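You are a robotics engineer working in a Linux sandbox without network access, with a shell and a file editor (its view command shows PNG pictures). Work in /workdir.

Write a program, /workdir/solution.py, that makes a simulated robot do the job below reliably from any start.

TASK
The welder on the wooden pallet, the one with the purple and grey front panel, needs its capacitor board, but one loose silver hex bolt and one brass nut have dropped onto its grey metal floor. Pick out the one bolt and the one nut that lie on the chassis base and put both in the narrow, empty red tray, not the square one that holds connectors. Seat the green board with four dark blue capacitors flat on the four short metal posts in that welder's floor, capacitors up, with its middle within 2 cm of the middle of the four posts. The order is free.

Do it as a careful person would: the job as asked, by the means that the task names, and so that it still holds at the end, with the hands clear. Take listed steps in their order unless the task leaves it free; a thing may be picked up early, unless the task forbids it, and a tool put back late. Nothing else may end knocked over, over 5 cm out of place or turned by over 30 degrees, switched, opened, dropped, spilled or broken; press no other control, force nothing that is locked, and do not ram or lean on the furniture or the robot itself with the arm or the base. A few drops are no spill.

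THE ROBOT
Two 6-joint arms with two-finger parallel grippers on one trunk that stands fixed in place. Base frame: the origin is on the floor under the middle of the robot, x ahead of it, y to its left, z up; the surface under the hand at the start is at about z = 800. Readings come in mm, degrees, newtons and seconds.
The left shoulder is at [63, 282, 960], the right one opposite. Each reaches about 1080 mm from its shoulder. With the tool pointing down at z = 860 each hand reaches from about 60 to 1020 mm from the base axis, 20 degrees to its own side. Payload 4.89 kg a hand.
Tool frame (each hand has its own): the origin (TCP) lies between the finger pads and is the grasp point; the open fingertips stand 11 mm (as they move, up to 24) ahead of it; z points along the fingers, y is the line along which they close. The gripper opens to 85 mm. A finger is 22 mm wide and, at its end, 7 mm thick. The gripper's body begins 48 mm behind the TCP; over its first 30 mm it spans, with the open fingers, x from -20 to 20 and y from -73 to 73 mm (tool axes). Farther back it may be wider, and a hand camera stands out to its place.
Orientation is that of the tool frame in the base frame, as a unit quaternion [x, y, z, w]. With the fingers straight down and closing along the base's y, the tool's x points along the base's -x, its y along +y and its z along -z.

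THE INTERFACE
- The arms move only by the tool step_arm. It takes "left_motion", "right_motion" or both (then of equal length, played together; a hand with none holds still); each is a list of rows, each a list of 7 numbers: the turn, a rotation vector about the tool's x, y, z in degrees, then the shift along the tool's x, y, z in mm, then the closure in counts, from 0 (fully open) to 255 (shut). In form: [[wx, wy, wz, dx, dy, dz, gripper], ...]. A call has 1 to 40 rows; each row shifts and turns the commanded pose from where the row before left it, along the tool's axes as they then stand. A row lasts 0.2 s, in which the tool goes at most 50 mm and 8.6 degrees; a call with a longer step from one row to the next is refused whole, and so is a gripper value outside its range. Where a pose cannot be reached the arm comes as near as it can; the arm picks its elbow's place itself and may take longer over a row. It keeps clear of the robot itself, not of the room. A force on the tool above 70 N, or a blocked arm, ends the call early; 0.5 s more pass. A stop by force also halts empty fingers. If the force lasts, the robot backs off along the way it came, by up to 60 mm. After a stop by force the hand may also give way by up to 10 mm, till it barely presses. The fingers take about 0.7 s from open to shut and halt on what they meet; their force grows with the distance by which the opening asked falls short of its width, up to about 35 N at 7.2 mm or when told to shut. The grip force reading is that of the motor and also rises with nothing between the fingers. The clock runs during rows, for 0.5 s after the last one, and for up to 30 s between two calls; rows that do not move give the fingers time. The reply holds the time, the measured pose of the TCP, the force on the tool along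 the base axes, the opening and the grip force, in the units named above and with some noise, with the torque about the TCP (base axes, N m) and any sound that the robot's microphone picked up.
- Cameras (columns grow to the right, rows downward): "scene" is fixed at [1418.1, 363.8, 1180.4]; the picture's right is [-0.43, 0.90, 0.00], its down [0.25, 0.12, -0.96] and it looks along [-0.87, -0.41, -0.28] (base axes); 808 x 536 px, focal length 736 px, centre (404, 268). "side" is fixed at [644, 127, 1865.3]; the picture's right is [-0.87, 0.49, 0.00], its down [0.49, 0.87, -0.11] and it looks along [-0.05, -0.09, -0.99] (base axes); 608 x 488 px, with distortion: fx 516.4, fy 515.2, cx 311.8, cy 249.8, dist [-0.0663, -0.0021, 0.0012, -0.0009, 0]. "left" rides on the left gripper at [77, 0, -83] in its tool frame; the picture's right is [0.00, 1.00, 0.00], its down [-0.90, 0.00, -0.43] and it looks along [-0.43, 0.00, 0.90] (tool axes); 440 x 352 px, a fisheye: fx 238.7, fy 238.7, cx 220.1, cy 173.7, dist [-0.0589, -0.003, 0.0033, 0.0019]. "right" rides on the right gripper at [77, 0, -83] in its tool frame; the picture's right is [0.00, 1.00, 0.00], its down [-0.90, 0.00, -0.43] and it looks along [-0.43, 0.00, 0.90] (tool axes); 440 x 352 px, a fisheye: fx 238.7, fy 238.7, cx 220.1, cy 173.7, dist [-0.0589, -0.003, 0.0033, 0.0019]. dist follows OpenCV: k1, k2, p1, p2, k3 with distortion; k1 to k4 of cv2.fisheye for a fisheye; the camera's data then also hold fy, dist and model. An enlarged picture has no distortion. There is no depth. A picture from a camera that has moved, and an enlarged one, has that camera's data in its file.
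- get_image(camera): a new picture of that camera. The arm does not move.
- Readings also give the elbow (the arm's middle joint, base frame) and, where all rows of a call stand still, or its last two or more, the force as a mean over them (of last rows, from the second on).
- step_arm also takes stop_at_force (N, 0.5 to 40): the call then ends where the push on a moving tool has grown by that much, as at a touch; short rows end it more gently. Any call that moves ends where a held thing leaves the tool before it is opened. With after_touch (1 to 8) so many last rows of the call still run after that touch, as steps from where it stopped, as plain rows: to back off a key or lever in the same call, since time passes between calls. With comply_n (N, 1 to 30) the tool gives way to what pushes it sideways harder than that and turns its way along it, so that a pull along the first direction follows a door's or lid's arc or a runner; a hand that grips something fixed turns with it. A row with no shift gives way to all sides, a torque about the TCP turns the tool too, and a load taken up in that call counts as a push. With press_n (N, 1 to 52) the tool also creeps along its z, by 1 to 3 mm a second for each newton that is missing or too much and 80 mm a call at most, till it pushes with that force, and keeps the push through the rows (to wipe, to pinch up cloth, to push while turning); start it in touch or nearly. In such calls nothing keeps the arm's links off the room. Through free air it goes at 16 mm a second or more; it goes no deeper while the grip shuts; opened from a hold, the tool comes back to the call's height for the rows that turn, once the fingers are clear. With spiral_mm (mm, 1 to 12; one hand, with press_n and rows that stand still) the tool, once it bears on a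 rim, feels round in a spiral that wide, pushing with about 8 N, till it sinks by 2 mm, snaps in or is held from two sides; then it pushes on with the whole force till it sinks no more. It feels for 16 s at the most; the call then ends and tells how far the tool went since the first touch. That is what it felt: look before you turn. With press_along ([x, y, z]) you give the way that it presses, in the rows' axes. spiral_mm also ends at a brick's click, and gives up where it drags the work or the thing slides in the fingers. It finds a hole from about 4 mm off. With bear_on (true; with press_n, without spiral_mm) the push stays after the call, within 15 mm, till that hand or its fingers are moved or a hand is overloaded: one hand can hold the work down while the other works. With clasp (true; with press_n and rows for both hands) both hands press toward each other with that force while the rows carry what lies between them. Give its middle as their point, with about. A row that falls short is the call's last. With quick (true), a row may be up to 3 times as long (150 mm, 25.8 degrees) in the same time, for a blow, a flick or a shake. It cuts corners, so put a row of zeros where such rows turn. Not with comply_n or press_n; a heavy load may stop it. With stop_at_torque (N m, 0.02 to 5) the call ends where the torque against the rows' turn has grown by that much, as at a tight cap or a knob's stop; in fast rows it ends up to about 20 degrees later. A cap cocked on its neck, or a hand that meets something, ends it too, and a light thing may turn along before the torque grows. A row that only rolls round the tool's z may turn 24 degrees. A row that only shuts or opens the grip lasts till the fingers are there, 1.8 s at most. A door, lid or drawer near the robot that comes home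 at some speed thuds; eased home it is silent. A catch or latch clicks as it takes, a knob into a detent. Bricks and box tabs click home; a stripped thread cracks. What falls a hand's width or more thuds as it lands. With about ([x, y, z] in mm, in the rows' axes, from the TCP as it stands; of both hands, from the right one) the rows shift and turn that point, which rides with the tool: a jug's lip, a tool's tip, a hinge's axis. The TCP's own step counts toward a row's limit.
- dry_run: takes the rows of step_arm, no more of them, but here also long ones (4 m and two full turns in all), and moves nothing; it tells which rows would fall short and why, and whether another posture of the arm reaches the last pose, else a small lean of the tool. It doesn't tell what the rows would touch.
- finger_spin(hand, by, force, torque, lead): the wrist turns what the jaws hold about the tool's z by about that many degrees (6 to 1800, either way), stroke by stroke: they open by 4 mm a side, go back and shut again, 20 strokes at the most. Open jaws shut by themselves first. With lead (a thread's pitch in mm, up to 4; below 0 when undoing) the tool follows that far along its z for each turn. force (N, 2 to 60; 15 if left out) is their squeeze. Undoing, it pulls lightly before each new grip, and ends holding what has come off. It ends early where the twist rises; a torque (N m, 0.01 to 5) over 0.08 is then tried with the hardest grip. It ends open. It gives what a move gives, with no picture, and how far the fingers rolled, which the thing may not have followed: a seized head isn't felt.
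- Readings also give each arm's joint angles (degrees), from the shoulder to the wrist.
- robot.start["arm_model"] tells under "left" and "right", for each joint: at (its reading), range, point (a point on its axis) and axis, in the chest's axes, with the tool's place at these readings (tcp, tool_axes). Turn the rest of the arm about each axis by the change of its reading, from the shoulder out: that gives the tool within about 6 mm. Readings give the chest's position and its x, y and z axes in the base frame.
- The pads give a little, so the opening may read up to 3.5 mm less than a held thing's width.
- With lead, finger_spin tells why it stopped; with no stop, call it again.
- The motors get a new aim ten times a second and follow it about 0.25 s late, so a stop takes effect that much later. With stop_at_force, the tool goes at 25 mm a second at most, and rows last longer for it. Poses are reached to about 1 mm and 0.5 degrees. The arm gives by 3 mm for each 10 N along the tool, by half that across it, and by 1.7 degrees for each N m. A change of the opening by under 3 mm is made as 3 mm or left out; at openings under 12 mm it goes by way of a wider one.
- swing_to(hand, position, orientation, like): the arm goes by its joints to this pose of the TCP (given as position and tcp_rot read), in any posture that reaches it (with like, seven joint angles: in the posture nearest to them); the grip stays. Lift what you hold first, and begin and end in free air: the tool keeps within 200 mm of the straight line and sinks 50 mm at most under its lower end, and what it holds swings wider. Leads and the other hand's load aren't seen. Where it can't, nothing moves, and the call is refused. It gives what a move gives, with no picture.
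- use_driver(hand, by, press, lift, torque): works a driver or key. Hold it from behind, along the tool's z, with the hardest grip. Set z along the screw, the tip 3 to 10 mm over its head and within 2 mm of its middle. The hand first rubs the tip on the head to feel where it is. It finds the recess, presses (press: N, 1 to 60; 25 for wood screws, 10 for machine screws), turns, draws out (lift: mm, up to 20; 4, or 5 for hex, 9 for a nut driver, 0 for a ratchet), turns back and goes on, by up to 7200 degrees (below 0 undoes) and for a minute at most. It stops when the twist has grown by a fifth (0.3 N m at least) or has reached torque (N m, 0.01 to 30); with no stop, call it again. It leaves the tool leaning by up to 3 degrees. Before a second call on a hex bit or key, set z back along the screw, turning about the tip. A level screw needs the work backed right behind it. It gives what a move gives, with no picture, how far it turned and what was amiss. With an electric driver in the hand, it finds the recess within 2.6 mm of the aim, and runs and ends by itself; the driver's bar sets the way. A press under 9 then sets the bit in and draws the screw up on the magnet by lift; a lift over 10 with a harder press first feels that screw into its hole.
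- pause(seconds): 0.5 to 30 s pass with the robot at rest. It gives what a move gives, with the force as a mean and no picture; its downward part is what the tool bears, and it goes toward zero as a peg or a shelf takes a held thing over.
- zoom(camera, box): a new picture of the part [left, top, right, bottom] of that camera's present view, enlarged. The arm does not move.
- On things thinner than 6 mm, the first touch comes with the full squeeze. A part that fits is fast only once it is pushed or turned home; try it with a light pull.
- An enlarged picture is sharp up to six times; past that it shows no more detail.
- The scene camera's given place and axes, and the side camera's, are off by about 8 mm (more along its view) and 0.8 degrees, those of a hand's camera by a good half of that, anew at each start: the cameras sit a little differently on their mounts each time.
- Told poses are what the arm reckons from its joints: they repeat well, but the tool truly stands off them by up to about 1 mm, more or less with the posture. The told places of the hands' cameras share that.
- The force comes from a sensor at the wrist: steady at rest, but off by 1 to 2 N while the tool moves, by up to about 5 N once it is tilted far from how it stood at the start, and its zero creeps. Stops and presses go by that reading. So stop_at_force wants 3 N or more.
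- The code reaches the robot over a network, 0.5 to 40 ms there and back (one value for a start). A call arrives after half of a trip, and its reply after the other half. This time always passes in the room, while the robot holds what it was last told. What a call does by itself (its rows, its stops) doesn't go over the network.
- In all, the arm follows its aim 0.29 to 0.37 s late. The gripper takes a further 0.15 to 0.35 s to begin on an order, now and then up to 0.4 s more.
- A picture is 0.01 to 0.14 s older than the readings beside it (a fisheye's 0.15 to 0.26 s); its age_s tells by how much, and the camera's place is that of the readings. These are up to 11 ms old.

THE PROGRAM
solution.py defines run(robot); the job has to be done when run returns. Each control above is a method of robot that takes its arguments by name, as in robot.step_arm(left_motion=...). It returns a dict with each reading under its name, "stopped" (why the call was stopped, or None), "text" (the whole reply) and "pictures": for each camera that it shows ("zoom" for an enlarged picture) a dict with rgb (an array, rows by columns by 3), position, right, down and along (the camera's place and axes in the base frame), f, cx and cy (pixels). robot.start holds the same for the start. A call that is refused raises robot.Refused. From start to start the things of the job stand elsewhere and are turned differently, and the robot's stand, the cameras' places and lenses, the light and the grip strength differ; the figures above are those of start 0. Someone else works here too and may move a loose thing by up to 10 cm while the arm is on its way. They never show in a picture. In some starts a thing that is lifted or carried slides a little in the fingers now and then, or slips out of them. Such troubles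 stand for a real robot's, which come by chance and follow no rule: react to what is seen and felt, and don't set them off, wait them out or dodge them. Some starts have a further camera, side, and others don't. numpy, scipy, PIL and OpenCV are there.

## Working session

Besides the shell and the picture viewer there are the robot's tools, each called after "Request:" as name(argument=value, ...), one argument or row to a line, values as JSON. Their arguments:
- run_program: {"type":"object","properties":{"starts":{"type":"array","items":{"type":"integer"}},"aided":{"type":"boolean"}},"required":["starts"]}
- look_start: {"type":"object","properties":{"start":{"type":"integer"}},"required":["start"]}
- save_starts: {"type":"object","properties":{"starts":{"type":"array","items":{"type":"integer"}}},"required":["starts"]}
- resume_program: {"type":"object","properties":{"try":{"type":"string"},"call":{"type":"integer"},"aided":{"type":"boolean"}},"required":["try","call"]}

Start 0 reads:
time: 0.0
left_position: [661.1, 298.4, 1087.2]
left_tcp_rot: [0.0, 1.0, 0.0, 0.0]
left_force: [0.0, 0.0, 0.0]
left_moment: [0.0, 0.0, 0.0]
left_grip_width: 85.2
left_grasp_force: 0.1
left_joint angles: [-1.2, 14.8, 0.0, 81.3, 96.1, 90.0, -1.2]
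left_elbow: [169.0, 414.9, 1371.0]
right_position: [574.0, -168.1, 1141.2]
right_tcp_rot: [0.0, 1.0, 0.0, 0.0]
right_force: [0.0, 0.0, 0.0]
right_moment: [0.0, 0.0, 0.0]
right_grip_width: 85.2
right_grasp_force: 0.1
right_joint angles: [12.5, 8.7, 0.0, 80.8, 89.5, 89.9, 12.6]
right_elbow: [121.0, -399.0, 1380.1]
chest position: [-0.1, -0.1, 960.0]
chest axes: [[1.0, -0.0002, 0.0], [0.0002, 1.0, 0.0], [0.0, 0.0, 1.0]]
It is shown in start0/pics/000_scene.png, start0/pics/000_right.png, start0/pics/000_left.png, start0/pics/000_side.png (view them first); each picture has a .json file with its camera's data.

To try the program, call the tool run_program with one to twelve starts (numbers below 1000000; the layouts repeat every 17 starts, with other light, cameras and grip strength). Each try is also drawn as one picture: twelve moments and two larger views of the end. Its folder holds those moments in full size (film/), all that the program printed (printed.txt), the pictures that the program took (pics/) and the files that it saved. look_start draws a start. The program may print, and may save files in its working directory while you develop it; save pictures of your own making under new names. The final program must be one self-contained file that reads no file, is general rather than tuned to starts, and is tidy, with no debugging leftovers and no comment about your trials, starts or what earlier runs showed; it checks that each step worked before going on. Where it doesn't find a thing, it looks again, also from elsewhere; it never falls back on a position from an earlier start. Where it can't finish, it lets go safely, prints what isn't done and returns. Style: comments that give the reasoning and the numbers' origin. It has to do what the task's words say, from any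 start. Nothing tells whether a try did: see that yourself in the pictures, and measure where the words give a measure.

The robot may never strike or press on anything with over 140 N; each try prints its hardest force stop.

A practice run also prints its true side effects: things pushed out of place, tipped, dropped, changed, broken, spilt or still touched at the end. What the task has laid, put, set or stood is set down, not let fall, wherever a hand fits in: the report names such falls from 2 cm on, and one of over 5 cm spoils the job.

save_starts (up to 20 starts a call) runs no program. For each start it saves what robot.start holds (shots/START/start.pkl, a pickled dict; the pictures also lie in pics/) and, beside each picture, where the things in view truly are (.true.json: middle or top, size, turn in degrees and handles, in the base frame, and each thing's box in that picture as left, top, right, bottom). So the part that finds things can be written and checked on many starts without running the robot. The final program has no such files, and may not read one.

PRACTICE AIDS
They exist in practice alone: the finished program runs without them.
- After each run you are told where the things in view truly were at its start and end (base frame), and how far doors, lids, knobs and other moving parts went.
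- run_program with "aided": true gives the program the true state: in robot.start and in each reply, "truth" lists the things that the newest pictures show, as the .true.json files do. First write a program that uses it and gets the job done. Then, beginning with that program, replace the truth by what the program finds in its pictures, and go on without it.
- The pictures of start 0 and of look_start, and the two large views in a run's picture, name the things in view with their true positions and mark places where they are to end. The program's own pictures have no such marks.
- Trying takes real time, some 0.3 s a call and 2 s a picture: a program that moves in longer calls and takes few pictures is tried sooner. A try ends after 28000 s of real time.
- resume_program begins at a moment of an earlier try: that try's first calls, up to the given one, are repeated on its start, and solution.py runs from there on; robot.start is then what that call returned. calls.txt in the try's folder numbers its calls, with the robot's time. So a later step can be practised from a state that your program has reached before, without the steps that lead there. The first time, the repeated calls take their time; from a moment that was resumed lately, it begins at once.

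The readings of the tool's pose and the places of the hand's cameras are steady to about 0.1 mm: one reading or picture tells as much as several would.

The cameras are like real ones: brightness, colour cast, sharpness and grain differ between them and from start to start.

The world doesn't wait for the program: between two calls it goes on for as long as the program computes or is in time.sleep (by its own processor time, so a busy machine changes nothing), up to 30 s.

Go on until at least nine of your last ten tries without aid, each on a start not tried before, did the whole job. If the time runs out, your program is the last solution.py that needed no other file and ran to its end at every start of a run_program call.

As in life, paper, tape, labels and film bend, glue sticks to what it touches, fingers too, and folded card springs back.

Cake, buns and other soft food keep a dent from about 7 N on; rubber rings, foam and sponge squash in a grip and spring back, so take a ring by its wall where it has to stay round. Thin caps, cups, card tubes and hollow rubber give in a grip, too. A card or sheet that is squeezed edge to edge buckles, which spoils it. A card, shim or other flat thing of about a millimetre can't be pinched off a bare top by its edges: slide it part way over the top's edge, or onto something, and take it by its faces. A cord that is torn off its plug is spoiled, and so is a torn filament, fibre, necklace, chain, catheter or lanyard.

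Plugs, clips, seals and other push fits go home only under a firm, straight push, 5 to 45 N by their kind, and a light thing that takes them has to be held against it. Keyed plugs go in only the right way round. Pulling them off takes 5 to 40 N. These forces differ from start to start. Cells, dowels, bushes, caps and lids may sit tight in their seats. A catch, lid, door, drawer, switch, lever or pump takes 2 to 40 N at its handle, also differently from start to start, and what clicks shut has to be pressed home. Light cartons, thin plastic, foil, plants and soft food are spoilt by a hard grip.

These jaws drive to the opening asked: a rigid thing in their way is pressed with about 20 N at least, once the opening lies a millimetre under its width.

```bash
cd /workdir; ls -laR . | head -50; for f in start0/pics/*.json; do echo $f; cat $f; echo; done; nproc; free -g; python3 -c "import cv2, numpy, scipy; print(cv2.__version__, numpy.__version__, scipy.__version__)"
```

```text
.:
total 16
drwxr-xr-x  4 agent agent 4096 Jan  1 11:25 .
drwxr-xr-x 22 root  root  4096 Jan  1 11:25 ..
drwxr-xr-x  2 agent agent 4096 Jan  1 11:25 pics
drwxr-xr-x  3 agent agent 4096 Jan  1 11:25 start0

./pics:
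total 8
drwxr-xr-x 2 agent agent 4096 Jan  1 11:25 .
drwxr-xr-x 4 agent agent 4096 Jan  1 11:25 ..

./start0:
total 12
drwxr-xr-x 3 agent agent 4096 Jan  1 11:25 .
drwxr-xr-x 4 agent agent 4096 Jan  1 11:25 ..
drwxr-xr-x 2 agent agent 4096 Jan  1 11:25 pics

./start0/pics:
total 1688
drwxr-xr-x 2 agent agent   4096 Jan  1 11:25 .
drwxr-xr-x 3 agent agent   4096 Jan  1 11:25 ..
-rw-r--r-- 1 agent agent    271 Jan  1  1970 000_left.json
-rw-r--r-- 1 agent agent 236797 Jan  1  1970 000_left.png
-rw-r--r-- 1 agent agent    271 Jan  1  1970 000_right.json
-rw-r--r-- 1 agent agent 252471 Jan  1  1970 000_right.png
-rw-r--r-- 1 agent agent    195 Jan  1  1970 000_scene.json
-rw-r--r-- 1 agent agent 711643 Jan  1  1970 000_scene.png
-rw-r--r-- 1 agent agent    272 Jan  1  1970 000_side.json
-rw-r--r-- 1 agent agent 499347 Jan  1  1970 000_side.png
start0/pics/000_left.json
{"position": [583.4, 297.9, 1169.6], "right": [0.0019, 1.0, -0.0007], "down": [0.9026, -0.0015, 0.4306], "along": [0.4306, -0.0016, -0.9026], "f": 238.7, "cx": 220.1, "cy": 173.7, "fy": 238.7, "dist": [-0.0589, -0.003, 0.0033, 0.0019], "model": "fisheye", "age_s": 0.241}
start0/pics/000_right.json
{"position": [497.7, -168.6, 1223.8], "right": [0.0014, 1.0, 0.0002], "down": [0.9027, -0.0014, 0.4303], "along": [0.4303, -0.0004, -0.9027], "f": 238.7, "cx": 220.1, "cy": 173.7, "fy": 238.7, "dist": [-0.0589, -0.003, 0.0033, 0.0019], "model": "fisheye", "age_s": 0.181}
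start0/pics/000_scene.json
{"position": [1418.1, 363.8, 1180.4], "right": [-0.429, 0.9033, 0.0], "down": [0.2505, 0.1189, -0.9608], "along": [-0.8679, -0.4121, -0.2773], "f": 736.3, "cx": 404.0, "cy": 268.0, "age_s": 0.03}
start0/pics/000_side.json
{"position": [644.0, 127.0, 1865.3], "right": [-0.8706, 0.492, 0.0], "down": [0.489, 0.8654, -0.109], "along": [-0.0536, -0.0949, -0.994], "f": 516.4, "cx": 311.8, "cy": 249.8, "fy": 515.2, "dist": [-0.0663, -0.0021, 0.0012, -0.0009, 0], "model": "radial", "age_s": 0.041}
2
               total        used        free      shared  buff/cache   available
Mem:               3           0           3           0           0           3
Swap:              0           0           0
4.12.0 2.3.5 1.16.1
```

View /workdir/start0/pics/000_scene.png

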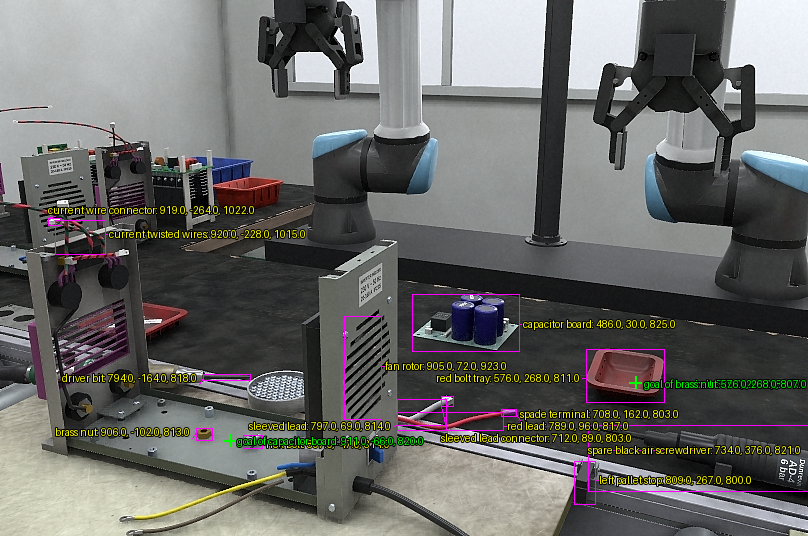

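View /workdir/start0/pics/000_right.png

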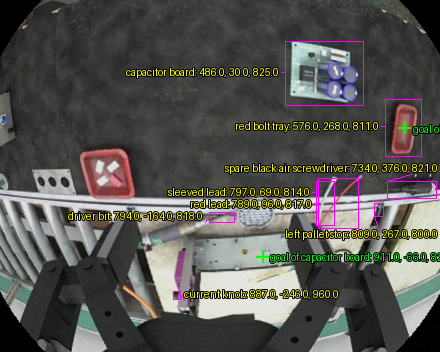

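View /workdir/start0/pics/000_left.png

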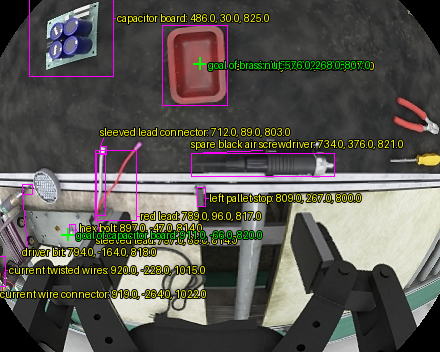

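View /workdir/start0/pics/000_side.png

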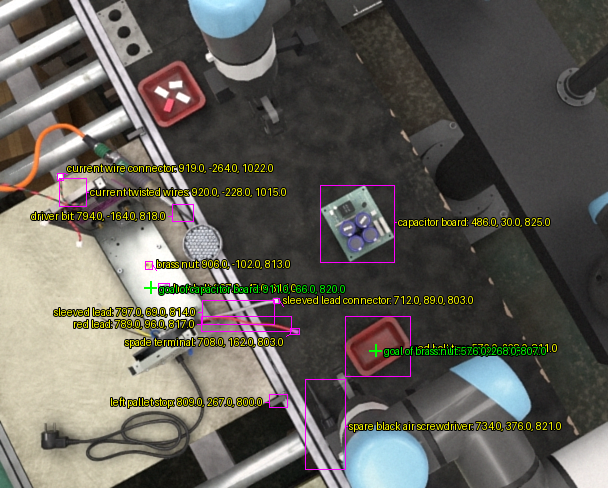

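Request:
save_starts(
  starts=[0,1,2,3,4,5,6,7,8,9,10,11,12,13,14,15,16],
)

```text
shots/0: start.pkl, pics/000_scene.true.json, pics/000_right.true.json, pics/000_left.true.json, pics/000_side.true.json
shots/1: start.pkl, pics/000_scene.true.json, pics/000_right.true.json, pics/000_left.true.json, pics/000_side.true.json
shots/2: start.pkl, pics/000_scene.true.json, pics/000_right.true.json, pics/000_left.true.json, pics/000_side.true.json
shots/3: start.pkl, pics/000_scene.true.json, pics/000_right.true.json, pics/000_left.true.json, pics/000_side.true.json
shots/4: start.pkl, pics/000_scene.true.json, pics/000_right.true.json, pics/000_left.true.json, pics/000_side.true.json
shots/5: start.pkl, pics/000_scene.true.json, pics/000_right.true.json, pics/000_left.true.json, pics/000_side.true.json
shots/6: start.pkl, pics/000_scene.true.json, pics/000_right.true.json, pics/000_left.true.json, pics/000_side.true.json
shots/7: start.pkl, pics/000_scene.true.json, pics/000_right.true.json, pics/000_left.true.json, pics/000_side.true.json
shots/8: start.pkl, pics/000_scene.true.json, pics/000_right.true.json, pics/000_left.true.json, pics/000_side.true.json
shots/9: start.pkl, pics/000_scene.true.json, pics/000_right.true.json, pics/000_left.true.json, pics/000_side.true.json
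shots/10: start.pkl, pics/000_scene.true.json, pics/000_right.true.json, pics/000_left.true.json, pics/000_side.true.json
shots/11: start.pkl, pics/000_scene.true.json, pics/000_right.true.json, pics/000_left.true.json, pics/000_side.true.json
shots/12: start.pkl, pics/000_scene.true.json, pics/000_right.true.json, pics/000_left.true.json, pics/000_side.true.json
shots/13: start.pkl, pics/000_scene.true.json, pics/000_right.true.json, pics/000_left.true.json, pics/000_side.true.json
shots/14: start.pkl, pics/000_scene.true.json, pics/000_right.true.json, pics/000_left.true.json, pics/000_side.true.json
shots/15: start.pkl, pics/000_scene.true.json, pics/000_right.true.json, pics/000_left.true.json, pics/000_side.true.json
shots/16: start.pkl, pics/000_scene.true.json, pics/000_right.true.json, pics/000_left.true.json, pics/000_side.true.json
```

```bash
cd /workdir; ls shots/0 shots/0/pics; cat shots/0/pics/000_side.true.json; echo; cat shots/0/pics/000_scene.true.json; python3 -c "
import pickle
s=pickle.load(open('shots/0/start.pkl','rb'))
for k,v in s.items():
    if k=='pictures':
        for c,p in v.items(): print(c,{a:(b.shape if hasattr(b,'shape') and a=='rgb' else b) for a,b in p.items()})
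    else: print(k,v)
"
```

```text
shots/0:
pics
start.pkl

shots/0/pics:
000_left.json
000_left.png
000_left.true.json
000_right.json
000_right.png
000_right.true.json
000_scene.json
000_scene.png
000_scene.true.json
000_side.json
000_side.png
000_side.true.json
{"time_s": 0.0, "things": [{"name": "hex bolt", "centre": [897.0, -47.0, 814.0], "size": [13.0, 11.0, 21.0], "yaw": -90.0, "tilt": 101, "foot_top_z": [807.0, 822.0], "box": [158, 283, 169, 291]}, {"name": "red bolt tray", "centre": [576.0, 268.0, 811.0], "size": [68.0, 105.0, 22.0], "yaw": 93.0, "tilt": 0, "foot_top_z": [800.0, 822.0], "box": [345, 316, 410, 376]}, {"name": "brass nut", "centre": [906.0, -102.0, 813.0], "size": [13.0, 15.0, 6.0], "yaw": -90.0, "tilt": 0, "foot_top_z": [810.0, 816.0], "box": [145, 261, 152, 269]}, {"name": "capacitor board", "centre": [486.0, 30.0, 825.0], "size": [126.0, 106.0, 51.0], "yaw": -90.0, "tilt": 0, "foot_top_z": [800.0, 851.0], "box": [320, 185, 394, 262]}, {"name": "welder chassis board standoffs", "top": [911.0, -66.0, 820.0], "size": [132.0, 110.0], "yaw": -86.0}, {"name": "spare black air screwdriver", "centre": [734.0, 376.0, 821.0], "size": [36.0, 36.0, 243.0], "yaw": 0.0, "tilt": 90, "foot_top_z": [798.0, 843.0], "box": [305, 379, 345, 469]}, {"name": "spade terminal", "centre": [708.0, 162.0, 803.0], "size": [16.0, 7.0, 6.0], "yaw": 134.0, "tilt": 0, "foot_top_z": [800.0, 806.0], "box": [290, 328, 299, 334]}, {"name": "left pallet stop", "centre": [809.0, 267.0, 800.0], "handles": [[814.0, 267.0, 806.0]], "moves": "turns", "axis": [0.0, -1.0, 0.0], "pivot": [790.0, 267.0, 806.0], "now": -0.0, "shut_open": [0.0, 175.0], "box": [269, 394, 287, 407]}, {"name": "sleeved lead connector", "centre": [712.0, 89.0, 803.0], "size": [10.0, 10.0, 6.0], "yaw": 162.0, "tilt":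 0, "foot_top_z": [800.0, 806.0], "box": [273, 298, 279, 303]}, {"name": "red lead", "centre": [789.0, 96.0, 817.0], "corners": [[870.0, 48.0, 842.0], [714.0, 156.0, 803.0], [714.0, 156.0, 803.0], [870.0, 48.0, 842.0]], "top_z": 842.0, "box": [201, 316, 291, 331]}, {"name": "current knob", "centre": [887.0, -246.0, 960.0], "handles": [[888.0, -249.0, 960.0]], "moves": "turns", "axis": [-0.07, 1.0, 0.0], "pivot": [887.0, -234.0, 960.0], "now": 0.0, "shut_open": [-135.0, 135.0]}, {"name": "fan rotor", "centre": [905.0, 72.0, 923.0], "moves": "turns", "axis": [0.07, -1.0, 0.0], "pivot": [905.0, 72.0, 923.0], "now": -0.0, "shut_open": [0.0, 360.0]}, {"name": "current twisted wires", "centre": [920.0, -228.0, 1015.0], "corners": [[919.0, -264.0, 1022.0], [922.0, -213.0, 1018.0], [909.0, -210.0, 1003.0], [919.0, -264.0, 1022.0]], "top_z": 1024.0, "box": [59, 178, 86, 206]}, {"name": "current wire connector", "centre": [919.0, -264.0, 1022.0], "size": [4.0, 9.0, 9.0], "yaw": -105.0, "tilt": 84, "foot_top_z": [1020.0, 1025.0], "box": [57, 173, 63, 180]}, {"name": "sleeved lead", "centre": [797.0, 69.0, 814.0], "corners": [[877.0, 58.0, 821.0], [717.0, 88.0, 803.0], [717.0, 88.0, 803.0], [877.0, 58.0, 821.0]], "top_z": 827.0, "box": [202, 300, 274, 324]}, {"name": "driver bit", "centre": [794.0, -164.0, 818.0], "moves": "slides", "axis": [0.4, -0.92, 0.0], "now": 0.0, "shut_open": [0.0, 3.0], "box": [172, 204, 193, 221]}]}
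{"time_s": 0.0, "things": [{"name": "hex bolt", "centre": [897.0, -47.0, 814.0], "size": [13.0, 11.0, 21.0], "yaw": -90.0, "tilt": 101, "foot_top_z": [807.0, 822.0], "box": [243, 435, 262, 448]}, {"name": "red bolt tray", "centre": [576.0, 268.0, 811.0], "size": [68.0, 105.0, 22.0], "yaw": 93.0, "tilt": 0, "foot_top_z": [800.0, 822.0], "box": [586, 349, 664, 402]}, {"name": "brass nut", "centre": [906.0, -102.0, 813.0], "size": [13.0, 15.0, 6.0], "yaw": -90.0, "tilt": 0, "foot_top_z": [810.0, 816.0], "box": [196, 428, 212, 440]}, {"name": "capacitor board", "centre": [486.0, 30.0, 825.0], "size": [126.0, 106.0, 51.0], "yaw": -90.0, "tilt": 0, "foot_top_z": [800.0, 851.0], "box": [412, 294, 519, 351]}, {"name": "welder chassis board standoffs", "top": [911.0, -66.0, 820.0], "size": [132.0, 110.0], "yaw": -86.0}, {"name": "spare black air screwdriver", "centre": [734.0, 376.0, 821.0], "size": [36.0, 36.0, 243.0], "yaw": 0.0, "tilt": 90, "foot_top_z": [798.0, 843.0], "box": [588, 425, 808, 491]}, {"name": "spade terminal", "centre": [708.0, 162.0, 803.0], "size": [16.0, 7.0, 6.0], "yaw": 134.0, "tilt": 0, "foot_top_z": [800.0, 806.0], "box": [501, 409, 516, 416]}, {"name": "left pallet stop", "centre": [809.0, 267.0, 800.0], "handles": [[814.0, 267.0, 806.0]], "moves": "turns", "axis": [0.0, -1.0, 0.0], "pivot": [790.0, 267.0, 806.0], "now": -0.0, "shut_open": [0.0, 175.0], "box": [574, 461, 595, 504]}, {"name": "sleeved lead connector", "centre": [712.0, 89.0, 803.0], "size": [10.0, 10.0, 6.0], "yaw": 162.0, "tilt": 0, "foot_top_z": [800.0, 806.0], "box": [441, 396, 453, 406]}, {"name": "red lead", "centre": [789.0, 96.0, 817.0], "corners": [[870.0, 48.0, 842.0], [714.0, 156.0, 803.0], [714.0, 156.0, 803.0], [870.0, 48.0, 842.0]], "top_z": 842.0, "box": [397, 412, 503, 430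]}, {"name": "current knob", "centre": [887.0, -246.0, 960.0], "handles": [[888.0, -249.0, 960.0]], "moves": "turns", "axis": [-0.07, 1.0, 0.0], "pivot": [887.0, -234.0, 960.0], "now": 0.0, "shut_open": [-135.0, 135.0]}, {"name": "fan rotor", "centre": [905.0, 72.0, 923.0], "moves": "turns", "axis": [0.07, -1.0, 0.0], "pivot": [905.0, 72.0, 923.0], "now": -0.0, "shut_open": [0.0, 360.0], "box": [344, 316, 381, 419]}, {"name": "current twisted wires", "centre": [920.0, -228.0, 1015.0], "corners": [[919.0, -264.0, 1022.0], [922.0, -213.0, 1018.0], [909.0, -210.0, 1003.0], [919.0, -264.0, 1022.0]], "top_z": 1024.0, "box": [55, 220, 105, 254]}, {"name": "current wire connector", "centre": [919.0, -264.0, 1022.0], "size": [4.0, 9.0, 9.0], "yaw": -105.0, "tilt": 84, "foot_top_z": [1020.0, 1025.0], "box": [48, 218, 61, 225]}, {"name": "sleeved lead", "centre": [797.0, 69.0, 814.0], "corners": [[877.0, 58.0, 821.0], [717.0, 88.0, 803.0], [717.0, 88.0, 803.0], [877.0, 58.0, 821.0]], "top_z": 827.0, "box": [397, 399, 446, 425]}, {"name": "driver bit", "centre": [794.0, -164.0, 818.0], "moves": "slides", "axis": [0.4, -0.92, 0.0], "now": 0.0, "shut_open": [0.0, 3.0], "box": [203, 374, 250, 380]}]}stopped None
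text time: 0.0
left_position: [661.1, 298.4, 1087.2]
left_tcp_rot: [0.0, 1.0, 0.0, 0.0]
left_force: [0.0, 0.0, 0.0]
left_moment: [0.0, 0.0, 0.0]
left_grip_width: 85.2
left_grasp_force: 0.1
left_joint angles: [-1.2, 14.8, 0.0, 81.3, 96.1, 90.0, -1.2]
left_elbow: [169.0, 414.9, 1371.0]
right_position: [574.0, -168.1, 1141.2]
right_tcp_rot: [0.0, 1.0, 0.0, 0.0]
right_force: [0.0, 0.0, 0.0]
right_moment: [0.0, 0.0, 0.0]
right_grip_width: 85.2
right_grasp_force: 0.1
right_joint angles: [12.5, 8.7, 0.0, 80.8, 89.5, 89.9, 12.6]
right_elbow: [121.0, -399.0, 1380.1]
chest position: [-0.1, -0.1, 960.0]
chest axes: [[1.0, -0.0002, 0.0], [0.0002, 1.0, 0.0], [0.0, 0.0, 1.0]]
time 0.0
left_position [661.1, 298.4, 1087.2]
left_tcp_rot [0.0, 1.0, 0.0, 0.0]
left_force [0.0, 0.0, 0.0]
left_moment [0.0, 0.0, 0.0]
left_grip_width 85.2
left_grasp_force 0.1
left_joint angles [-1.2, 14.8, 0.0, 81.3, 96.1, 90.0, -1.2]
left_elbow [169.0, 414.9, 1371.0]
right_position [574.0, -168.1, 1141.2]
right_tcp_rot [0.0, 1.0, 0.0, 0.0]
right_force [0.0, 0.0, 0.0]
right_moment [0.0, 0.0, 0.0]
right_grip_width 85.2
right_grasp_force 0.1
right_joint angles [12.5, 8.7, 0.0, 80.8, 89.5, 89.9, 12.6]
right_elbow [121.0, -399.0, 1380.1]
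chest position [-0.1, -0.1, 960.0]
chest axes [[1.0, -0.0002, 0.0], [0.0002, 1.0, 0.0], [0.0, 0.0, 1.0]]
scene {'position': array([1418.1,  363.8, 1180.4]), 'right': array([-0.429 ,  0.9033,  0.    ]), 'down': array([ 0.2505,  0.1189, -0.9608]), 'along': array([-0.8679, -0.4121, -0.2773]), 'f': 736.3, 'cx': 404.0, 'cy': 268.0, 'age_s': 0.03, 'rgb': (536, 808, 3)}
right {'position': array([ 497.7, -168.6, 1223.8]), 'right': array([1.4e-03, 1.0e+00, 2.0e-04]), 'down': array([ 0.9027, -0.0014,  0.4303]), 'along': array([ 4.303e-01, -4.000e-04, -9.027e-01]), 'f': 238.7, 'cx': 220.1, 'cy': 173.7, 'fy': 238.7, 'dist': array([-0.0589, -0.003 ,  0.0033,  0.0019]), 'model': 'fisheye', 'age_s': 0.181, 'rgb': (352, 440, 3)}
left {'position': array([ 583.4,  297.9, 1169.6]), 'right': array([ 1.9e-03,  1.0e+00, -7.0e-04]), 'down': array([ 0.9026, -0.0015,  0.4306]), 'along': array([ 0.4306, -0.0016, -0.9026]), 'f': 238.7, 'cx': 220.1, 'cy': 173.7, 'fy': 238.7, 'dist': array([-0.0589, -0.003 ,  0.0033,  0.0019]), 'model': 'fisheye', 'age_s': 0.241, 'rgb': (352, 440, 3)}
side {'position': array([ 644. ,  127. , 1865.3]), 'right': array([-0.8706,  0.492 ,  0.    ]), 'down': array([ 0.489 ,  0.8654, -0.109 ]), 'along': array([-0.0536, -0.0949, -0.994 ]), 'f': 516.4, 'cx': 311.8, 'cy': 249.8, 'fy': 515.2, 'dist': array([-0.0663, -0.0021,  0.0012, -0.0009,  0.    ]), 'model': 'radial', 'age_s': 0.041, 'rgb': (488, 608, 3)}
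arm_model {'left': {'at': [-1.2, 14.82, 0.0, 81.3, 96.11, 89.99, -1.23], 'range': [[-170.0, 170.0], [-95.0, 112.0], [0.0, 0.0], [2.0, 164.0], [-66.0, 273.0], [-170.0, 170.0], [-175.0, 175.0]], 'point': [[60.0, 420.0, 0.0], [62.9, 282.0, 0.0], [62.9, 282.0, 0.0], [168.8, 415.3, 410.9], [558.5, 423.4, 369.1], [561.2, 296.4, 369.1], [661.1, 298.5, 269.0]], 'axis': [[0.0, 0.0, -1.0], [-0.0209, 0.9998, 0.0], [0.0, 0.0, 0.0], [-0.0209, 0.9998, 0.0], [0.0209, -0.9998, 0.0], [0.9998, 0.0209, -0.0002], [0.0002, 0.0002, 1.0]], 'slides': [False, False, False, False, False, False, False], 'tcp': [661.1, 298.5, 127.0], 'tool_axes': [[-1.0, 0.0006, 0.0002], [0.0006, 1.0, -0.0002], [-0.0002, -0.0002, -1.0]]}, 'right': {'at': [12.55, 8.74, 0.0, 80.8, 89.5, 89.95, 12.55], 'range': [[-170.0, 170.0], [-95.0, 112.0], [0.0, 0.0], [2.0, 164.0], [-66.0, 273.0], [-170.0, 170.0], [-175.0, 175.0]], 'point': [[60.0, -420.0, 0.0], [30.0, -285.3, 0.0], [30.0, -285.3, 0.0], [121.5, -399.1, 420.1], [504.1, -314.0, 423.3], [476.5, -190.0, 423.3], [574.1, -168.2, 323.2]], 'axis': [[0.0, 0.0, 1.0], [-0.2172, 0.9761, 0.0], [0.0, 0.0, 0.0], [-0.2172, 0.9761, 0.0], [0.2172, -0.9761, 0.0], [-0.9761, -0.2172, 0.0006], [-0.0007, 0.0008, -1.0]], 'slides': [False, False, False, False, False, False, False], 'tcp': [574.0, -168.1, 181.2], 'tool_axes': [[-1.0, 0.0001, 0.0007], [0.0001, 1.0, 0.0008], [-0.0007, 0.0008, -1.0]]}}
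```

```bash
cd /workdir; mkdir -p dev; cat > dev/list.py <<'E'
import pickle, json, glob, sys
import numpy as np
np.set_printoptions(suppress=True, precision=2)
for s in sorted(int(p.split('/')[-1]) for p in glob.glob('shots/*')):
    st=pickle.load(open(f'shots/{s}/start.pkl','rb'))
    T={}
    for f in glob.glob(f'shots/{s}/pics/*.true.json'):
        for t in json.load(open(f))['things']: T[t['name']]=t
    print('==',s, list(st['pictures']), 'L',st['left_position'],st['left_tcp_rot'],'R',st['right_position'],st['right_tcp_rot'],'chest',st['chest position'], 'scene',st['pictures']['scene']['position'], st['pictures']['left']['f'], st['pictures']['left']['rgb'].shape)
    for n in ['hex bolt','brass nut','red bolt tray','capacitor board','welder chassis board standoffs']:
        t=T.get(n)
        print('   ',n, None if t is None else {k:v for k,v in t.items() if k not in('name','box')})
    print('    others', [n for n in T if n not in ['hex bolt','brass nut','red bolt tray','capacitor board','welder chassis board standoffs']])
E
python3 dev/list.py
```

```text
== 0 ['scene', 'right', 'left', 'side'] L [661.1, 298.4, 1087.2] [0.0, 1.0, 0.0, 0.0] R [574.0, -168.1, 1141.2] [0.0, 1.0, 0.0, 0.0] chest [-0.1, -0.1, 960.0] scene [1418.1  363.8 1180.4] 238.7 (352, 440, 3)
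    hex bolt {'centre': [897.0, -47.0, 814.0], 'size': [13.0, 11.0, 21.0], 'yaw': -90.0, 'tilt': 101, 'foot_top_z': [807.0, 822.0]}
    brass nut {'centre': [906.0, -102.0, 813.0], 'size': [13.0, 15.0, 6.0], 'yaw': -90.0, 'tilt': 0, 'foot_top_z': [810.0, 816.0]}
    red bolt tray {'centre': [576.0, 268.0, 811.0], 'size': [68.0, 105.0, 22.0], 'yaw': 93.0, 'tilt': 0, 'foot_top_z': [800.0, 822.0]}
    capacitor board {'centre': [486.0, 30.0, 825.0], 'size': [126.0, 106.0, 51.0], 'yaw': -90.0, 'tilt': 0, 'foot_top_z': [800.0, 851.0]}
    welder chassis board standoffs {'top': [911.0, -66.0, 820.0], 'size': [132.0, 110.0], 'yaw': -86.0}
    others ['spare black air screwdriver', 'spade terminal', 'left pallet stop', 'sleeved lead connector', 'red lead', 'current knob', 'fan rotor', 'current twisted wires', 'current wire connector', 'sleeved lead', 'driver bit']
== 1 ['scene', 'right', 'left', 'side'] L [591.0, 269.5, 1037.6] [0.0, 1.0, 0.0, 0.0] R [698.9, -320.0, 1033.0] [0.0, 1.0, 0.0, 0.0] chest [-0.0, -0.0, 960.0] scene [1212.8 -562.6 1164.2] 238.7 (352, 440, 3)
    hex bolt {'centre': [847.0, -97.0, 814.0], 'size': [13.0, 11.0, 21.0], 'yaw': -90.0, 'tilt': 101, 'foot_top_z': [807.0, 822.0]}
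    brass nut {'centre': [856.0, -152.0, 813.0], 'size': [13.0, 15.0, 6.0], 'yaw': -90.0, 'tilt': 0, 'foot_top_z': [810.0, 816.0]}
    red bolt tray {'centre': [568.0, 259.0, 811.0], 'size': [68.0, 105.0, 22.0], 'yaw': 109.0, 'tilt': 0, 'foot_top_z': [800.0, 822.0]}
    capacitor board {'centre': [369.0, -10.0, 825.0], 'size': [126.0, 106.0, 51.0], 'yaw': -90.0, 'tilt': 0, 'foot_top_z': [800.0, 851.0]}
    welder chassis board standoffs {'top': [861.0, -116.0, 820.0], 'size': [132.0, 110.0], 'yaw': -86.0}
    others ['current knob', 'current wire connector', 'current twisted wires', 'arc force twisted wires', 'lamp twisted wires', 'arc force knob', 'welder front panel', 'arc force wire connector', 'lamp wire connector', 'meter twisted wires', 'driver direction switch']
== 2 ['scene', 'right', 'left', 'side'] L [613.3, 273.6, 1067.8] [0.0, 1.0, 0.0, 0.0] R [612.6, -188.5, 1088.1] [0.0, 1.0, 0.0, 0.0] chest [-0.1, 0.1, 960.0] scene [1406.   325.7 1479.1] 238.7 (352, 440, 3)
    hex bolt {'centre': [897.0, -97.0, 814.0], 'size': [13.0, 11.0, 21.0], 'yaw': -90.0, 'tilt': 101, 'foot_top_z': [807.0, 822.0]}
    brass nut {'centre': [906.0, -152.0, 813.0], 'size': [13.0, 15.0, 6.0], 'yaw': -90.0, 'tilt': 0, 'foot_top_z': [810.0, 816.0]}
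    red bolt tray {'centre': [639.0, 416.0, 811.0], 'size': [68.0, 105.0, 22.0], 'yaw': -155.0, 'tilt': 0, 'foot_top_z': [800.0, 822.0]}
    capacitor board {'centre': [505.0, 88.0, 825.0], 'size': [126.0, 106.0, 51.0], 'yaw': -90.0, 'tilt': 0, 'foot_top_z': [800.0, 851.0]}
    welder chassis board standoffs {'top': [911.0, -116.0, 820.0], 'size': [132.0, 110.0], 'yaw': -86.0}
    others ['spare black air screwdriver', 'current knob', 'spade terminal', 'driver bit', 'current twisted wires', 'screw dish', 'left pallet stop', 'current wire connector', 'lamp wire connector', 'lamp twisted wires', 'arc force twisted wires']
== 3 ['scene', 'right', 'left', 'side'] L [531.4, 178.4, 1124.8] [0.0, 1.0, 0.0, 0.0] R [702.2, -348.1, 1044.8] [0.0, 1.0, -0.002, 0.001] chest [-0.2, -0.1, 960.0] scene [1255.4  273.4 1444.2] 238.7 (352, 440, 3)
    hex bolt {'centre': [897.0, -97.0, 814.0], 'size': [13.0, 11.0, 21.0], 'yaw': -90.0, 'tilt': 101, 'foot_top_z': [807.0, 822.0]}
    brass nut {'centre': [906.0, -152.0, 813.0], 'size': [13.0, 15.0, 6.0], 'yaw': -90.0, 'tilt': 0, 'foot_top_z': [810.0, 816.0]}
    red bolt tray {'centre': [635.0, 13.0, 811.0], 'size': [68.0, 105.0, 22.0], 'yaw': 84.0, 'tilt': 0, 'foot_top_z': [800.0, 822.0]}
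    capacitor board {'centre': [454.0, 87.0, 825.0], 'size': [126.0, 106.0, 51.0], 'yaw': -90.0, 'tilt': 0, 'foot_top_z': [800.0, 851.0]}
    welder chassis board standoffs {'top': [911.0, -116.0, 820.0], 'size': [132.0, 110.0], 'yaw': -86.0}
    others ['current knob', 'current wire connector', 'current twisted wires', 'connector housing', 'red connector tray', 'driver direction switch', 'arc force twisted wires', 'air screwdriver']
== 4 ['scene', 'right', 'left', 'side'] L [514.3, 222.3, 1143.1] [0.001, 1.0, 0.0, 0.0] R [616.4, -240.3, 1097.1] [0.0, 1.0, 0.0, 0.0] chest [0.0, 0.1, 960.0] scene [1266.8  127.1 1670.2] 238.7 (352, 440, 3)
    hex bolt {'centre': [947.0, -97.0, 814.0], 'size': [13.0, 11.0, 21.0], 'yaw': -90.0, 'tilt': 101, 'foot_top_z': [807.0, 822.0]}
    brass nut {'centre': [956.0, -152.0, 813.0], 'size': [13.0, 15.0, 6.0], 'yaw': -90.0, 'tilt': 0, 'foot_top_z': [810.0, 816.0]}
    red bolt tray {'centre': [553.0, 348.0, 811.0], 'size': [68.0, 105.0, 22.0], 'yaw': 24.0, 'tilt': 0, 'foot_top_z': [800.0, 822.0]}
    capacitor board {'centre': [606.0, -84.0, 825.0], 'size': [126.0, 106.0, 51.0], 'yaw': -90.0, 'tilt': 0, 'foot_top_z': [800.0, 851.0]}
    welder chassis board standoffs {'top': [961.0, -116.0, 820.0], 'size': [132.0, 110.0], 'yaw': -86.0}
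    others ['current knob', 'driver bit', 'current twisted wires', 'connector housing', 'current wire connector', 'screw dish', 'red connector tray', 'lamp twisted wires', 'lamp wire connector']
== 5 ['scene', 'right', 'left', 'side'] L [543.4, 259.4, 1109.0] [0.0, 1.0, 0.0, 0.0] R [660.8, -327.1, 1052.7] [0.0, 1.0, 0.0, 0.0] chest [0.0, -0.0, 960.1] scene [1474.2   43.2 1285. ] 238.7 (352, 440, 3)
    hex bolt {'centre': [947.0, -97.0, 814.0], 'size': [13.0, 11.0, 21.0], 'yaw': -90.0, 'tilt': 101, 'foot_top_z': [807.0, 822.0]}
    brass nut {'centre': [956.0, -152.0, 813.0], 'size': [13.0, 15.0, 6.0], 'yaw': -90.0, 'tilt': 0, 'foot_top_z': [810.0, 816.0]}
    red bolt tray {'centre': [613.0, 244.0, 811.0], 'size': [68.0, 105.0, 22.0], 'yaw': 145.0, 'tilt': 0, 'foot_top_z': [800.0, 822.0]}
    capacitor board {'centre': [503.0, -40.0, 825.0], 'size': [126.0, 106.0, 51.0], 'yaw': -90.0, 'tilt': 0, 'foot_top_z': [800.0, 851.0]}
    welder chassis board standoffs {'top': [961.0, -116.0, 820.0], 'size': [132.0, 110.0], 'yaw': -86.0}
    others ['connector housing', 'red connector tray', 'current wire connector', 'current twisted wires', 'driver bit', 'air screwdriver', 'right pallet stop', 'driver direction switch']
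== 6 ['scene', 'right', 'left', 'side'] L [524.6, 198.0, 1045.0] [0.001, 1.0, 0.0, 0.001] R [570.9, -232.3, 1078.0] [0.0, 1.0, 0.0, 0.0] chest [0.2, 0.0, 960.2] scene [1450.7  -17.2 1294.8] 238.7 (352, 440, 3)
    hex bolt {'centre': [897.0, -47.0, 814.0], 'size': [13.0, 11.0, 21.0], 'yaw': -90.0, 'tilt': 101, 'foot_top_z': [807.0, 822.0]}
    brass nut {'centre': [906.0, -102.0, 813.0], 'size': [13.0, 15.0, 6.0], 'yaw': -90.0, 'tilt': 0, 'foot_top_z': [810.0, 816.0]}
    red bolt tray {'centre': [603.0, 374.0, 811.0], 'size': [68.0, 105.0, 22.0], 'yaw': 145.0, 'tilt': 0, 'foot_top_z': [800.0, 822.0]}
    capacitor board {'centre': [540.0, -15.0, 825.0], 'size': [126.0, 106.0, 51.0], 'yaw': -90.0, 'tilt': 0, 'foot_top_z': [800.0, 851.0]}
    welder chassis board standoffs {'top': [911.0, -66.0, 820.0], 'size': [132.0, 110.0], 'yaw': -86.0}
    others ['spade terminal', 'connector housing', 'current knob', 'red connector tray', 'driver bit', 'current wire connector', 'current twisted wires', 'red lead']
== 7 ['scene', 'right', 'left', 'side'] L [549.0, 115.8, 1049.2] [-0.001, 1.0, 0.0, 0.0] R [538.3, -324.3, 1131.6] [0.0, 1.0, 0.0, 0.0] chest [-0.0, -0.0, 960.0] scene [1309.5 -391.  1287.5] 238.7 (352, 440, 3)
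    hex bolt {'centre': [847.0, -147.0, 814.0], 'size': [13.0, 11.0, 21.0], 'yaw': -90.0, 'tilt': 101, 'foot_top_z': [807.0, 822.0]}
    brass nut {'centre': [856.0, -202.0, 813.0], 'size': [13.0, 15.0, 6.0], 'yaw': -90.0, 'tilt': 0, 'foot_top_z': [810.0, 816.0]}
    red bolt tray {'centre': [462.0, 284.0, 811.0], 'size': [68.0, 105.0, 22.0], 'yaw': -63.0, 'tilt': 0, 'foot_top_z': [800.0, 822.0]}
    capacitor board {'centre': [363.0, -111.0, 825.0], 'size': [126.0, 106.0, 51.0], 'yaw': -90.0, 'tilt': 0, 'foot_top_z': [800.0, 851.0]}
    welder chassis board standoffs {'top': [861.0, -166.0, 820.0], 'size': [132.0, 110.0], 'yaw': -86.0}
    others ['sleeved lead connector', 'red lead', 'left pallet stop', 'spare black air screwdriver', 'sleeved lead', 'current knob', 'current wire connector', 'current twisted wires', 'fan rotor', 'connector housing', 'lamp twisted wires']
== 8 ['scene', 'right', 'left', 'side'] L [527.7, 189.0, 1040.6] [0.0, 1.0, 0.0, 0.0] R [557.1, -246.4, 1037.7] [0.0, 1.0, 0.0, -0.001] chest [0.1, 0.2, 960.1] scene [1441.8  200.2 1427.9] 238.7 (352, 440, 3)
    hex bolt {'centre': [947.0, -147.0, 814.0], 'size': [13.0, 11.0, 21.0], 'yaw': -90.0, 'tilt': 101, 'foot_top_z': [807.0, 822.0]}
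    brass nut {'centre': [956.0, -202.0, 813.0], 'size': [13.0, 15.0, 6.0], 'yaw': -90.0, 'tilt': 0, 'foot_top_z': [810.0, 816.0]}
    red bolt tray {'centre': [528.0, 247.0, 811.0], 'size': [68.0, 105.0, 22.0], 'yaw': 151.0, 'tilt': 0, 'foot_top_z': [800.0, 822.0]}
    capacitor board {'centre': [613.0, -142.0, 825.0], 'size': [126.0, 106.0, 51.0], 'yaw': -90.0, 'tilt': 0, 'foot_top_z': [800.0, 851.0]}
    welder chassis board standoffs {'top': [961.0, -166.0, 820.0], 'size': [132.0, 110.0], 'yaw': -86.0}
    others ['spade terminal', 'spare black air screwdriver', 'driver bit', 'screw dish', 'connector housing', 'sleeved lead connector', 'red connector tray', 'left pallet stop']
== 9 ['scene', 'right', 'left', 'side'] L [523.7, 200.0, 1086.2] [0.0, 1.0, 0.0, 0.0] R [514.7, -221.2, 1058.1] [0.0, 1.0, 0.0, 0.0] chest [-0.1, -0.0, 960.0] scene [1246.4 -413.8 1261.5] 238.7 (352, 440, 3)
    hex bolt {'centre': [847.0, -47.0, 814.0], 'size': [13.0, 11.0, 21.0], 'yaw': -90.0, 'tilt': 101, 'foot_top_z': [807.0, 822.0]}
    brass nut {'centre': [856.0, -102.0, 813.0], 'size': [13.0, 15.0, 6.0], 'yaw': -90.0, 'tilt': 0, 'foot_top_z': [810.0, 816.0]}
    red bolt tray {'centre': [445.0, 331.0, 811.0], 'size': [68.0, 105.0, 22.0], 'yaw': -55.0, 'tilt': 0, 'foot_top_z': [800.0, 822.0]}
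    capacitor board {'centre': [394.0, -16.0, 825.0], 'size': [126.0, 106.0, 51.0], 'yaw': -90.0, 'tilt': 0, 'foot_top_z': [800.0, 851.0]}
    welder chassis board standoffs {'top': [861.0, -66.0, 820.0], 'size': [132.0, 110.0], 'yaw': -86.0}
    others ['connector housing', 'sleeved lead connector', 'red connector tray', 'driver bit', 'current knob', 'current wire connector', 'current twisted wires', 'red lead']
== 10 ['scene', 'right', 'left', 'side'] L [683.4, 325.8, 1067.0] [0.0, 1.0, 0.0, 0.0] R [562.0, -196.7, 1099.8] [0.0, 1.0, 0.0, 0.0] chest [-0.0, -0.1, 960.1] scene [1414.8  211.8 1249. ] 238.7 (352, 440, 3)
    hex bolt {'centre': [847.0, -97.0, 814.0], 'size': [13.0, 11.0, 21.0], 'yaw': -90.0, 'tilt': 101, 'foot_top_z': [807.0, 822.0]}
    brass nut {'centre': [856.0, -152.0, 813.0], 'size': [13.0, 15.0, 6.0], 'yaw': -90.0, 'tilt': 0, 'foot_top_z': [810.0, 816.0]}
    red bolt tray {'centre': [517.0, 200.0, 811.0], 'size': [68.0, 105.0, 22.0], 'yaw': 131.0, 'tilt': 0, 'foot_top_z': [800.0, 822.0]}
    capacitor board {'centre': [439.0, 55.0, 825.0], 'size': [126.0, 106.0, 51.0], 'yaw': -90.0, 'tilt': 0, 'foot_top_z': [800.0, 851.0]}
    welder chassis board standoffs {'top': [861.0, -116.0, 820.0], 'size': [132.0, 110.0], 'yaw': -86.0}
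    others ['spare black air screwdriver', 'left pallet stop', 'current knob', 'current twisted wires', 'driver bit', 'current wire connector', 'spade terminal', 'lamp wire connector', 'screw dish', 'lamp twisted wires', 'arc force twisted wires']
== 11 ['scene', 'right', 'left', 'side'] L [611.1, 237.6, 1139.7] [0.0, 1.0, 0.0, 0.0] R [505.1, -243.2, 1135.9] [0.001, 1.0, 0.0, 0.0] chest [-0.1, -0.0, 960.0] scene [1366.1  376.5 1211.4] 238.7 (352, 440, 3)
    hex bolt {'centre': [897.0, -97.0, 814.0], 'size': [13.0, 11.0, 21.0], 'yaw': -90.0, 'tilt': 101, 'foot_top_z': [807.0, 822.0]}
    brass nut {'centre': [906.0, -152.0, 813.0], 'size': [13.0, 15.0, 6.0], 'yaw': -90.0, 'tilt': 0, 'foot_top_z': [810.0, 816.0]}
    red bolt tray {'centre': [495.0, 188.0, 811.0], 'size': [68.0, 105.0, 22.0], 'yaw': 66.0, 'tilt': 0, 'foot_top_z': [800.0, 822.0]}
    capacitor board {'centre': [491.0, -2.0, 825.0], 'size': [126.0, 106.0, 51.0], 'yaw': -90.0, 'tilt': 0, 'foot_top_z': [800.0, 851.0]}
    welder chassis board standoffs {'top': [911.0, -116.0, 820.0], 'size': [132.0, 110.0], 'yaw': -86.0}
    others ['spare black air screwdriver', 'spade terminal', 'left pallet stop', 'sleeved lead connector', 'red lead', 'connector housing', 'fan rotor', 'current knob', 'driver bit', 'current twisted wires']
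== 12 ['scene', 'right', 'left', 'side'] L [654.4, 194.1, 1035.7] [0.0, 1.0, 0.0, 0.0] R [651.3, -435.8, 1044.8] [0.0, 1.0, 0.0, 0.0] chest [0.0, -0.2, 960.1] scene [1302.4  339.8 1162.8] 238.7 (352, 440, 3)
    hex bolt {'centre': [897.0, -147.0, 814.0], 'size': [13.0, 11.0, 21.0], 'yaw': -90.0, 'tilt': 101, 'foot_top_z': [807.0, 822.0]}
    brass nut {'centre': [906.0, -202.0, 813.0], 'size': [13.0, 15.0, 6.0], 'yaw': -90.0, 'tilt': 0, 'foot_top_z': [810.0, 816.0]}
    red bolt tray {'centre': [619.0, 50.0, 811.0], 'size': [68.0, 105.0, 22.0], 'yaw': -36.0, 'tilt': 0, 'foot_top_z': [800.0, 822.0]}
    capacitor board {'centre': [491.0, -143.0, 825.0], 'size': [126.0, 106.0, 51.0], 'yaw': -90.0, 'tilt': 0, 'foot_top_z': [800.0, 851.0]}
    welder chassis board standoffs {'top': [911.0, -166.0, 820.0], 'size': [132.0, 110.0], 'yaw': -86.0}
    others ['connector housing', 'red connector tray', 'spare black air screwdriver', 'current knob', 'spade terminal', 'current wire connector', 'left pallet stop', 'current twisted wires']
== 13 ['scene', 'right', 'left', 'side'] L [514.6, 220.1, 1090.5] [0.001, 1.0, -0.001, -0.002] R [639.5, -341.0, 1058.8] [0.0, 1.0, 0.0, 0.0] chest [-0.1, 0.0, 960.0] scene [1388.3  -39.  1169.7] 238.7 (352, 440, 3)
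    hex bolt {'centre': [847.0, -47.0, 814.0], 'size': [13.0, 11.0, 21.0], 'yaw': -90.0, 'tilt': 101, 'foot_top_z': [807.0, 822.0]}
    brass nut {'centre': [856.0, -102.0, 813.0], 'size': [13.0, 15.0, 6.0], 'yaw': -90.0, 'tilt': 0, 'foot_top_z': [810.0, 816.0]}
    red bolt tray {'centre': [578.0, 221.0, 811.0], 'size': [68.0, 105.0, 22.0], 'yaw': 75.0, 'tilt': 0, 'foot_top_z': [800.0, 822.0]}
    capacitor board {'centre': [485.0, -44.0, 825.0], 'size': [126.0, 106.0, 51.0], 'yaw': -90.0, 'tilt': 0, 'foot_top_z': [800.0, 851.0]}
    welder chassis board standoffs {'top': [861.0, -66.0, 820.0], 'size': [132.0, 110.0], 'yaw': -86.0}
    others ['current knob', 'current wire connector', 'connector housing', 'red connector tray', 'current twisted wires', 'driver direction switch', 'right pallet stop', 'air screwdriver']
== 14 ['scene', 'right', 'left', 'side'] L [521.6, 204.4, 1092.4] [0.0, 1.0, 0.0, 0.0] R [546.5, -238.7, 1051.4] [0.0, 1.0, 0.001, 0.0] chest [0.1, -0.1, 959.9] scene [1525.9  139.9 1170.2] 238.7 (352, 440, 3)
    hex bolt {'centre': [897.0, -147.0, 814.0], 'size': [13.0, 11.0, 21.0], 'yaw': -90.0, 'tilt': 101, 'foot_top_z': [807.0, 822.0]}
    brass nut {'centre': [906.0, -202.0, 813.0], 'size': [13.0, 15.0, 6.0], 'yaw': -90.0, 'tilt': 0, 'foot_top_z': [810.0, 816.0]}
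    red bolt tray {'centre': [603.0, 288.0, 811.0], 'size': [68.0, 105.0, 22.0], 'yaw': 13.0, 'tilt': 0, 'foot_top_z': [800.0, 822.0]}
    capacitor board {'centre': [562.0, -28.0, 825.0], 'size': [126.0, 106.0, 51.0], 'yaw': -90.0, 'tilt': 0, 'foot_top_z': [800.0, 851.0]}
    welder chassis board standoffs {'top': [911.0, -166.0, 820.0], 'size': [132.0, 110.0], 'yaw': -86.0}
    others ['driver bit', 'screw dish', 'spare black air screwdriver', 'connector housing', 'spade terminal', 'sleeved lead connector', 'current twisted wires', 'red connector tray', 'current wire connector']
== 15 ['scene', 'right', 'left', 'side'] L [528.2, 189.2, 1117.9] [-0.002, 1.0, 0.0, 0.0] R [533.8, -172.6, 1141.9] [0.0, 1.0, 0.0, 0.0] chest [-0.1, 0.1, 959.9] scene [1414.   370.6 1163.4] 238.7 (352, 440, 3)
    hex bolt {'centre': [847.0, -97.0, 814.0], 'size': [13.0, 11.0, 21.0], 'yaw': -90.0, 'tilt': 101, 'foot_top_z': [807.0, 822.0]}
    brass nut {'centre': [856.0, -152.0, 813.0], 'size': [13.0, 15.0, 6.0], 'yaw': -90.0, 'tilt': 0, 'foot_top_z': [810.0, 816.0]}
    red bolt tray {'centre': [447.0, 314.0, 811.0], 'size': [68.0, 105.0, 22.0], 'yaw': -53.0, 'tilt': 0, 'foot_top_z': [800.0, 822.0]}
    capacitor board {'centre': [350.0, -8.0, 825.0], 'size': [126.0, 106.0, 51.0], 'yaw': -90.0, 'tilt': 0, 'foot_top_z': [800.0, 851.0]}
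    welder chassis board standoffs {'top': [861.0, -116.0, 820.0], 'size': [132.0, 110.0], 'yaw': -86.0}
    others ['spade terminal', 'sleeved lead connector', 'current twisted wires', 'current knob', 'spare black air screwdriver', 'current wire connector', 'lamp wire connector', 'driver bit', 'lamp twisted wires', 'left pallet stop', 'screw dish']
== 16 ['scene', 'right', 'left', 'side'] L [516.1, 218.6, 1111.8] [0.0, 1.0, 0.0, 0.0] R [520.1, -209.2, 1078.2] [0.001, 1.0, 0.0, 0.0] chest [-0.0, 0.1, 959.9] scene [1446.8  -51.6 1344.1] 238.7 (352, 440, 3)
    hex bolt {'centre': [897.0, -97.0, 814.0], 'size': [13.0, 11.0, 21.0], 'yaw': -90.0, 'tilt': 101, 'foot_top_z': [807.0, 822.0]}
    brass nut {'centre': [906.0, -152.0, 813.0], 'size': [13.0, 15.0, 6.0], 'yaw': -90.0, 'tilt': 0, 'foot_top_z': [810.0, 816.0]}
    red bolt tray {'centre': [592.0, 320.0, 811.0], 'size': [68.0, 105.0, 22.0], 'yaw': -153.0, 'tilt': 0, 'foot_top_z': [800.0, 822.0]}
    capacitor board {'centre': [522.0, -57.0, 825.0], 'size': [126.0, 106.0, 51.0], 'yaw': -90.0, 'tilt': 0, 'foot_top_z': [800.0, 851.0]}
    welder chassis board standoffs {'top': [911.0, -116.0, 820.0], 'size': [132.0, 110.0], 'yaw': -86.0}
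    others ['driver bit', 'spade terminal', 'connector housing', 'screw dish', 'spare black air screwdriver', 'current knob', 'red connector tray', 'sleeved lead connector', 'current twisted wires']
```

```bash
cd /workdir; cat > dev/mont.py <<'E'
import sys, cv2, numpy as np
def mont(files, out, cols, scale=1.0, labels=None):
    ims=[cv2.imread(f) if isinstance(f,str) else f for f in files]
    ims=[cv2.resize(i,None,fx=scale,fy=scale,interpolation=cv2.INTER_AREA if scale<1 else cv2.INTER_CUBIC) for i in ims]
    h=max(i.shape[0] for i in ims); w=max(i.shape[1] for i in ims)
    rows=(len(ims)+cols-1)//cols
    M=np.zeros((rows*h,cols*w,3),np.uint8)
    for k,i in enumerate(ims):
        r,c=divmod(k,cols); i=i.copy()
        lab=labels[k] if labels else (files[k][-28:] if isinstance(files[k],str) else str(k))
        cv2.putText(i,str(lab),(4,14),0,0.45,(0,255,255),1)
        M[r*h:r*h+i.shape[0],c*w:c*w+i.shape[1]]=i
    cv2.imwrite(out,M)
if __name__=='__main__':
    mont(sys.argv[4:],sys.argv[1],int(sys.argv[2]),float(sys.argv[3]))
E
python3 dev/mont.py dev/m1.png 3 0.75 shots/{0,1,2,3,4,5,7,8,12}/pics/000_scene.png
python3 dev/mont.py dev/m2.png 3 1 shots/{0,1,2,3,4,5,7,8,12}/pics/000_side.png
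python3 dev/mont.py dev/m3.png 4 1 shots/{0,1,2,3,4,5}/pics/000_{right,left}.png
```

```text
(no output)
```

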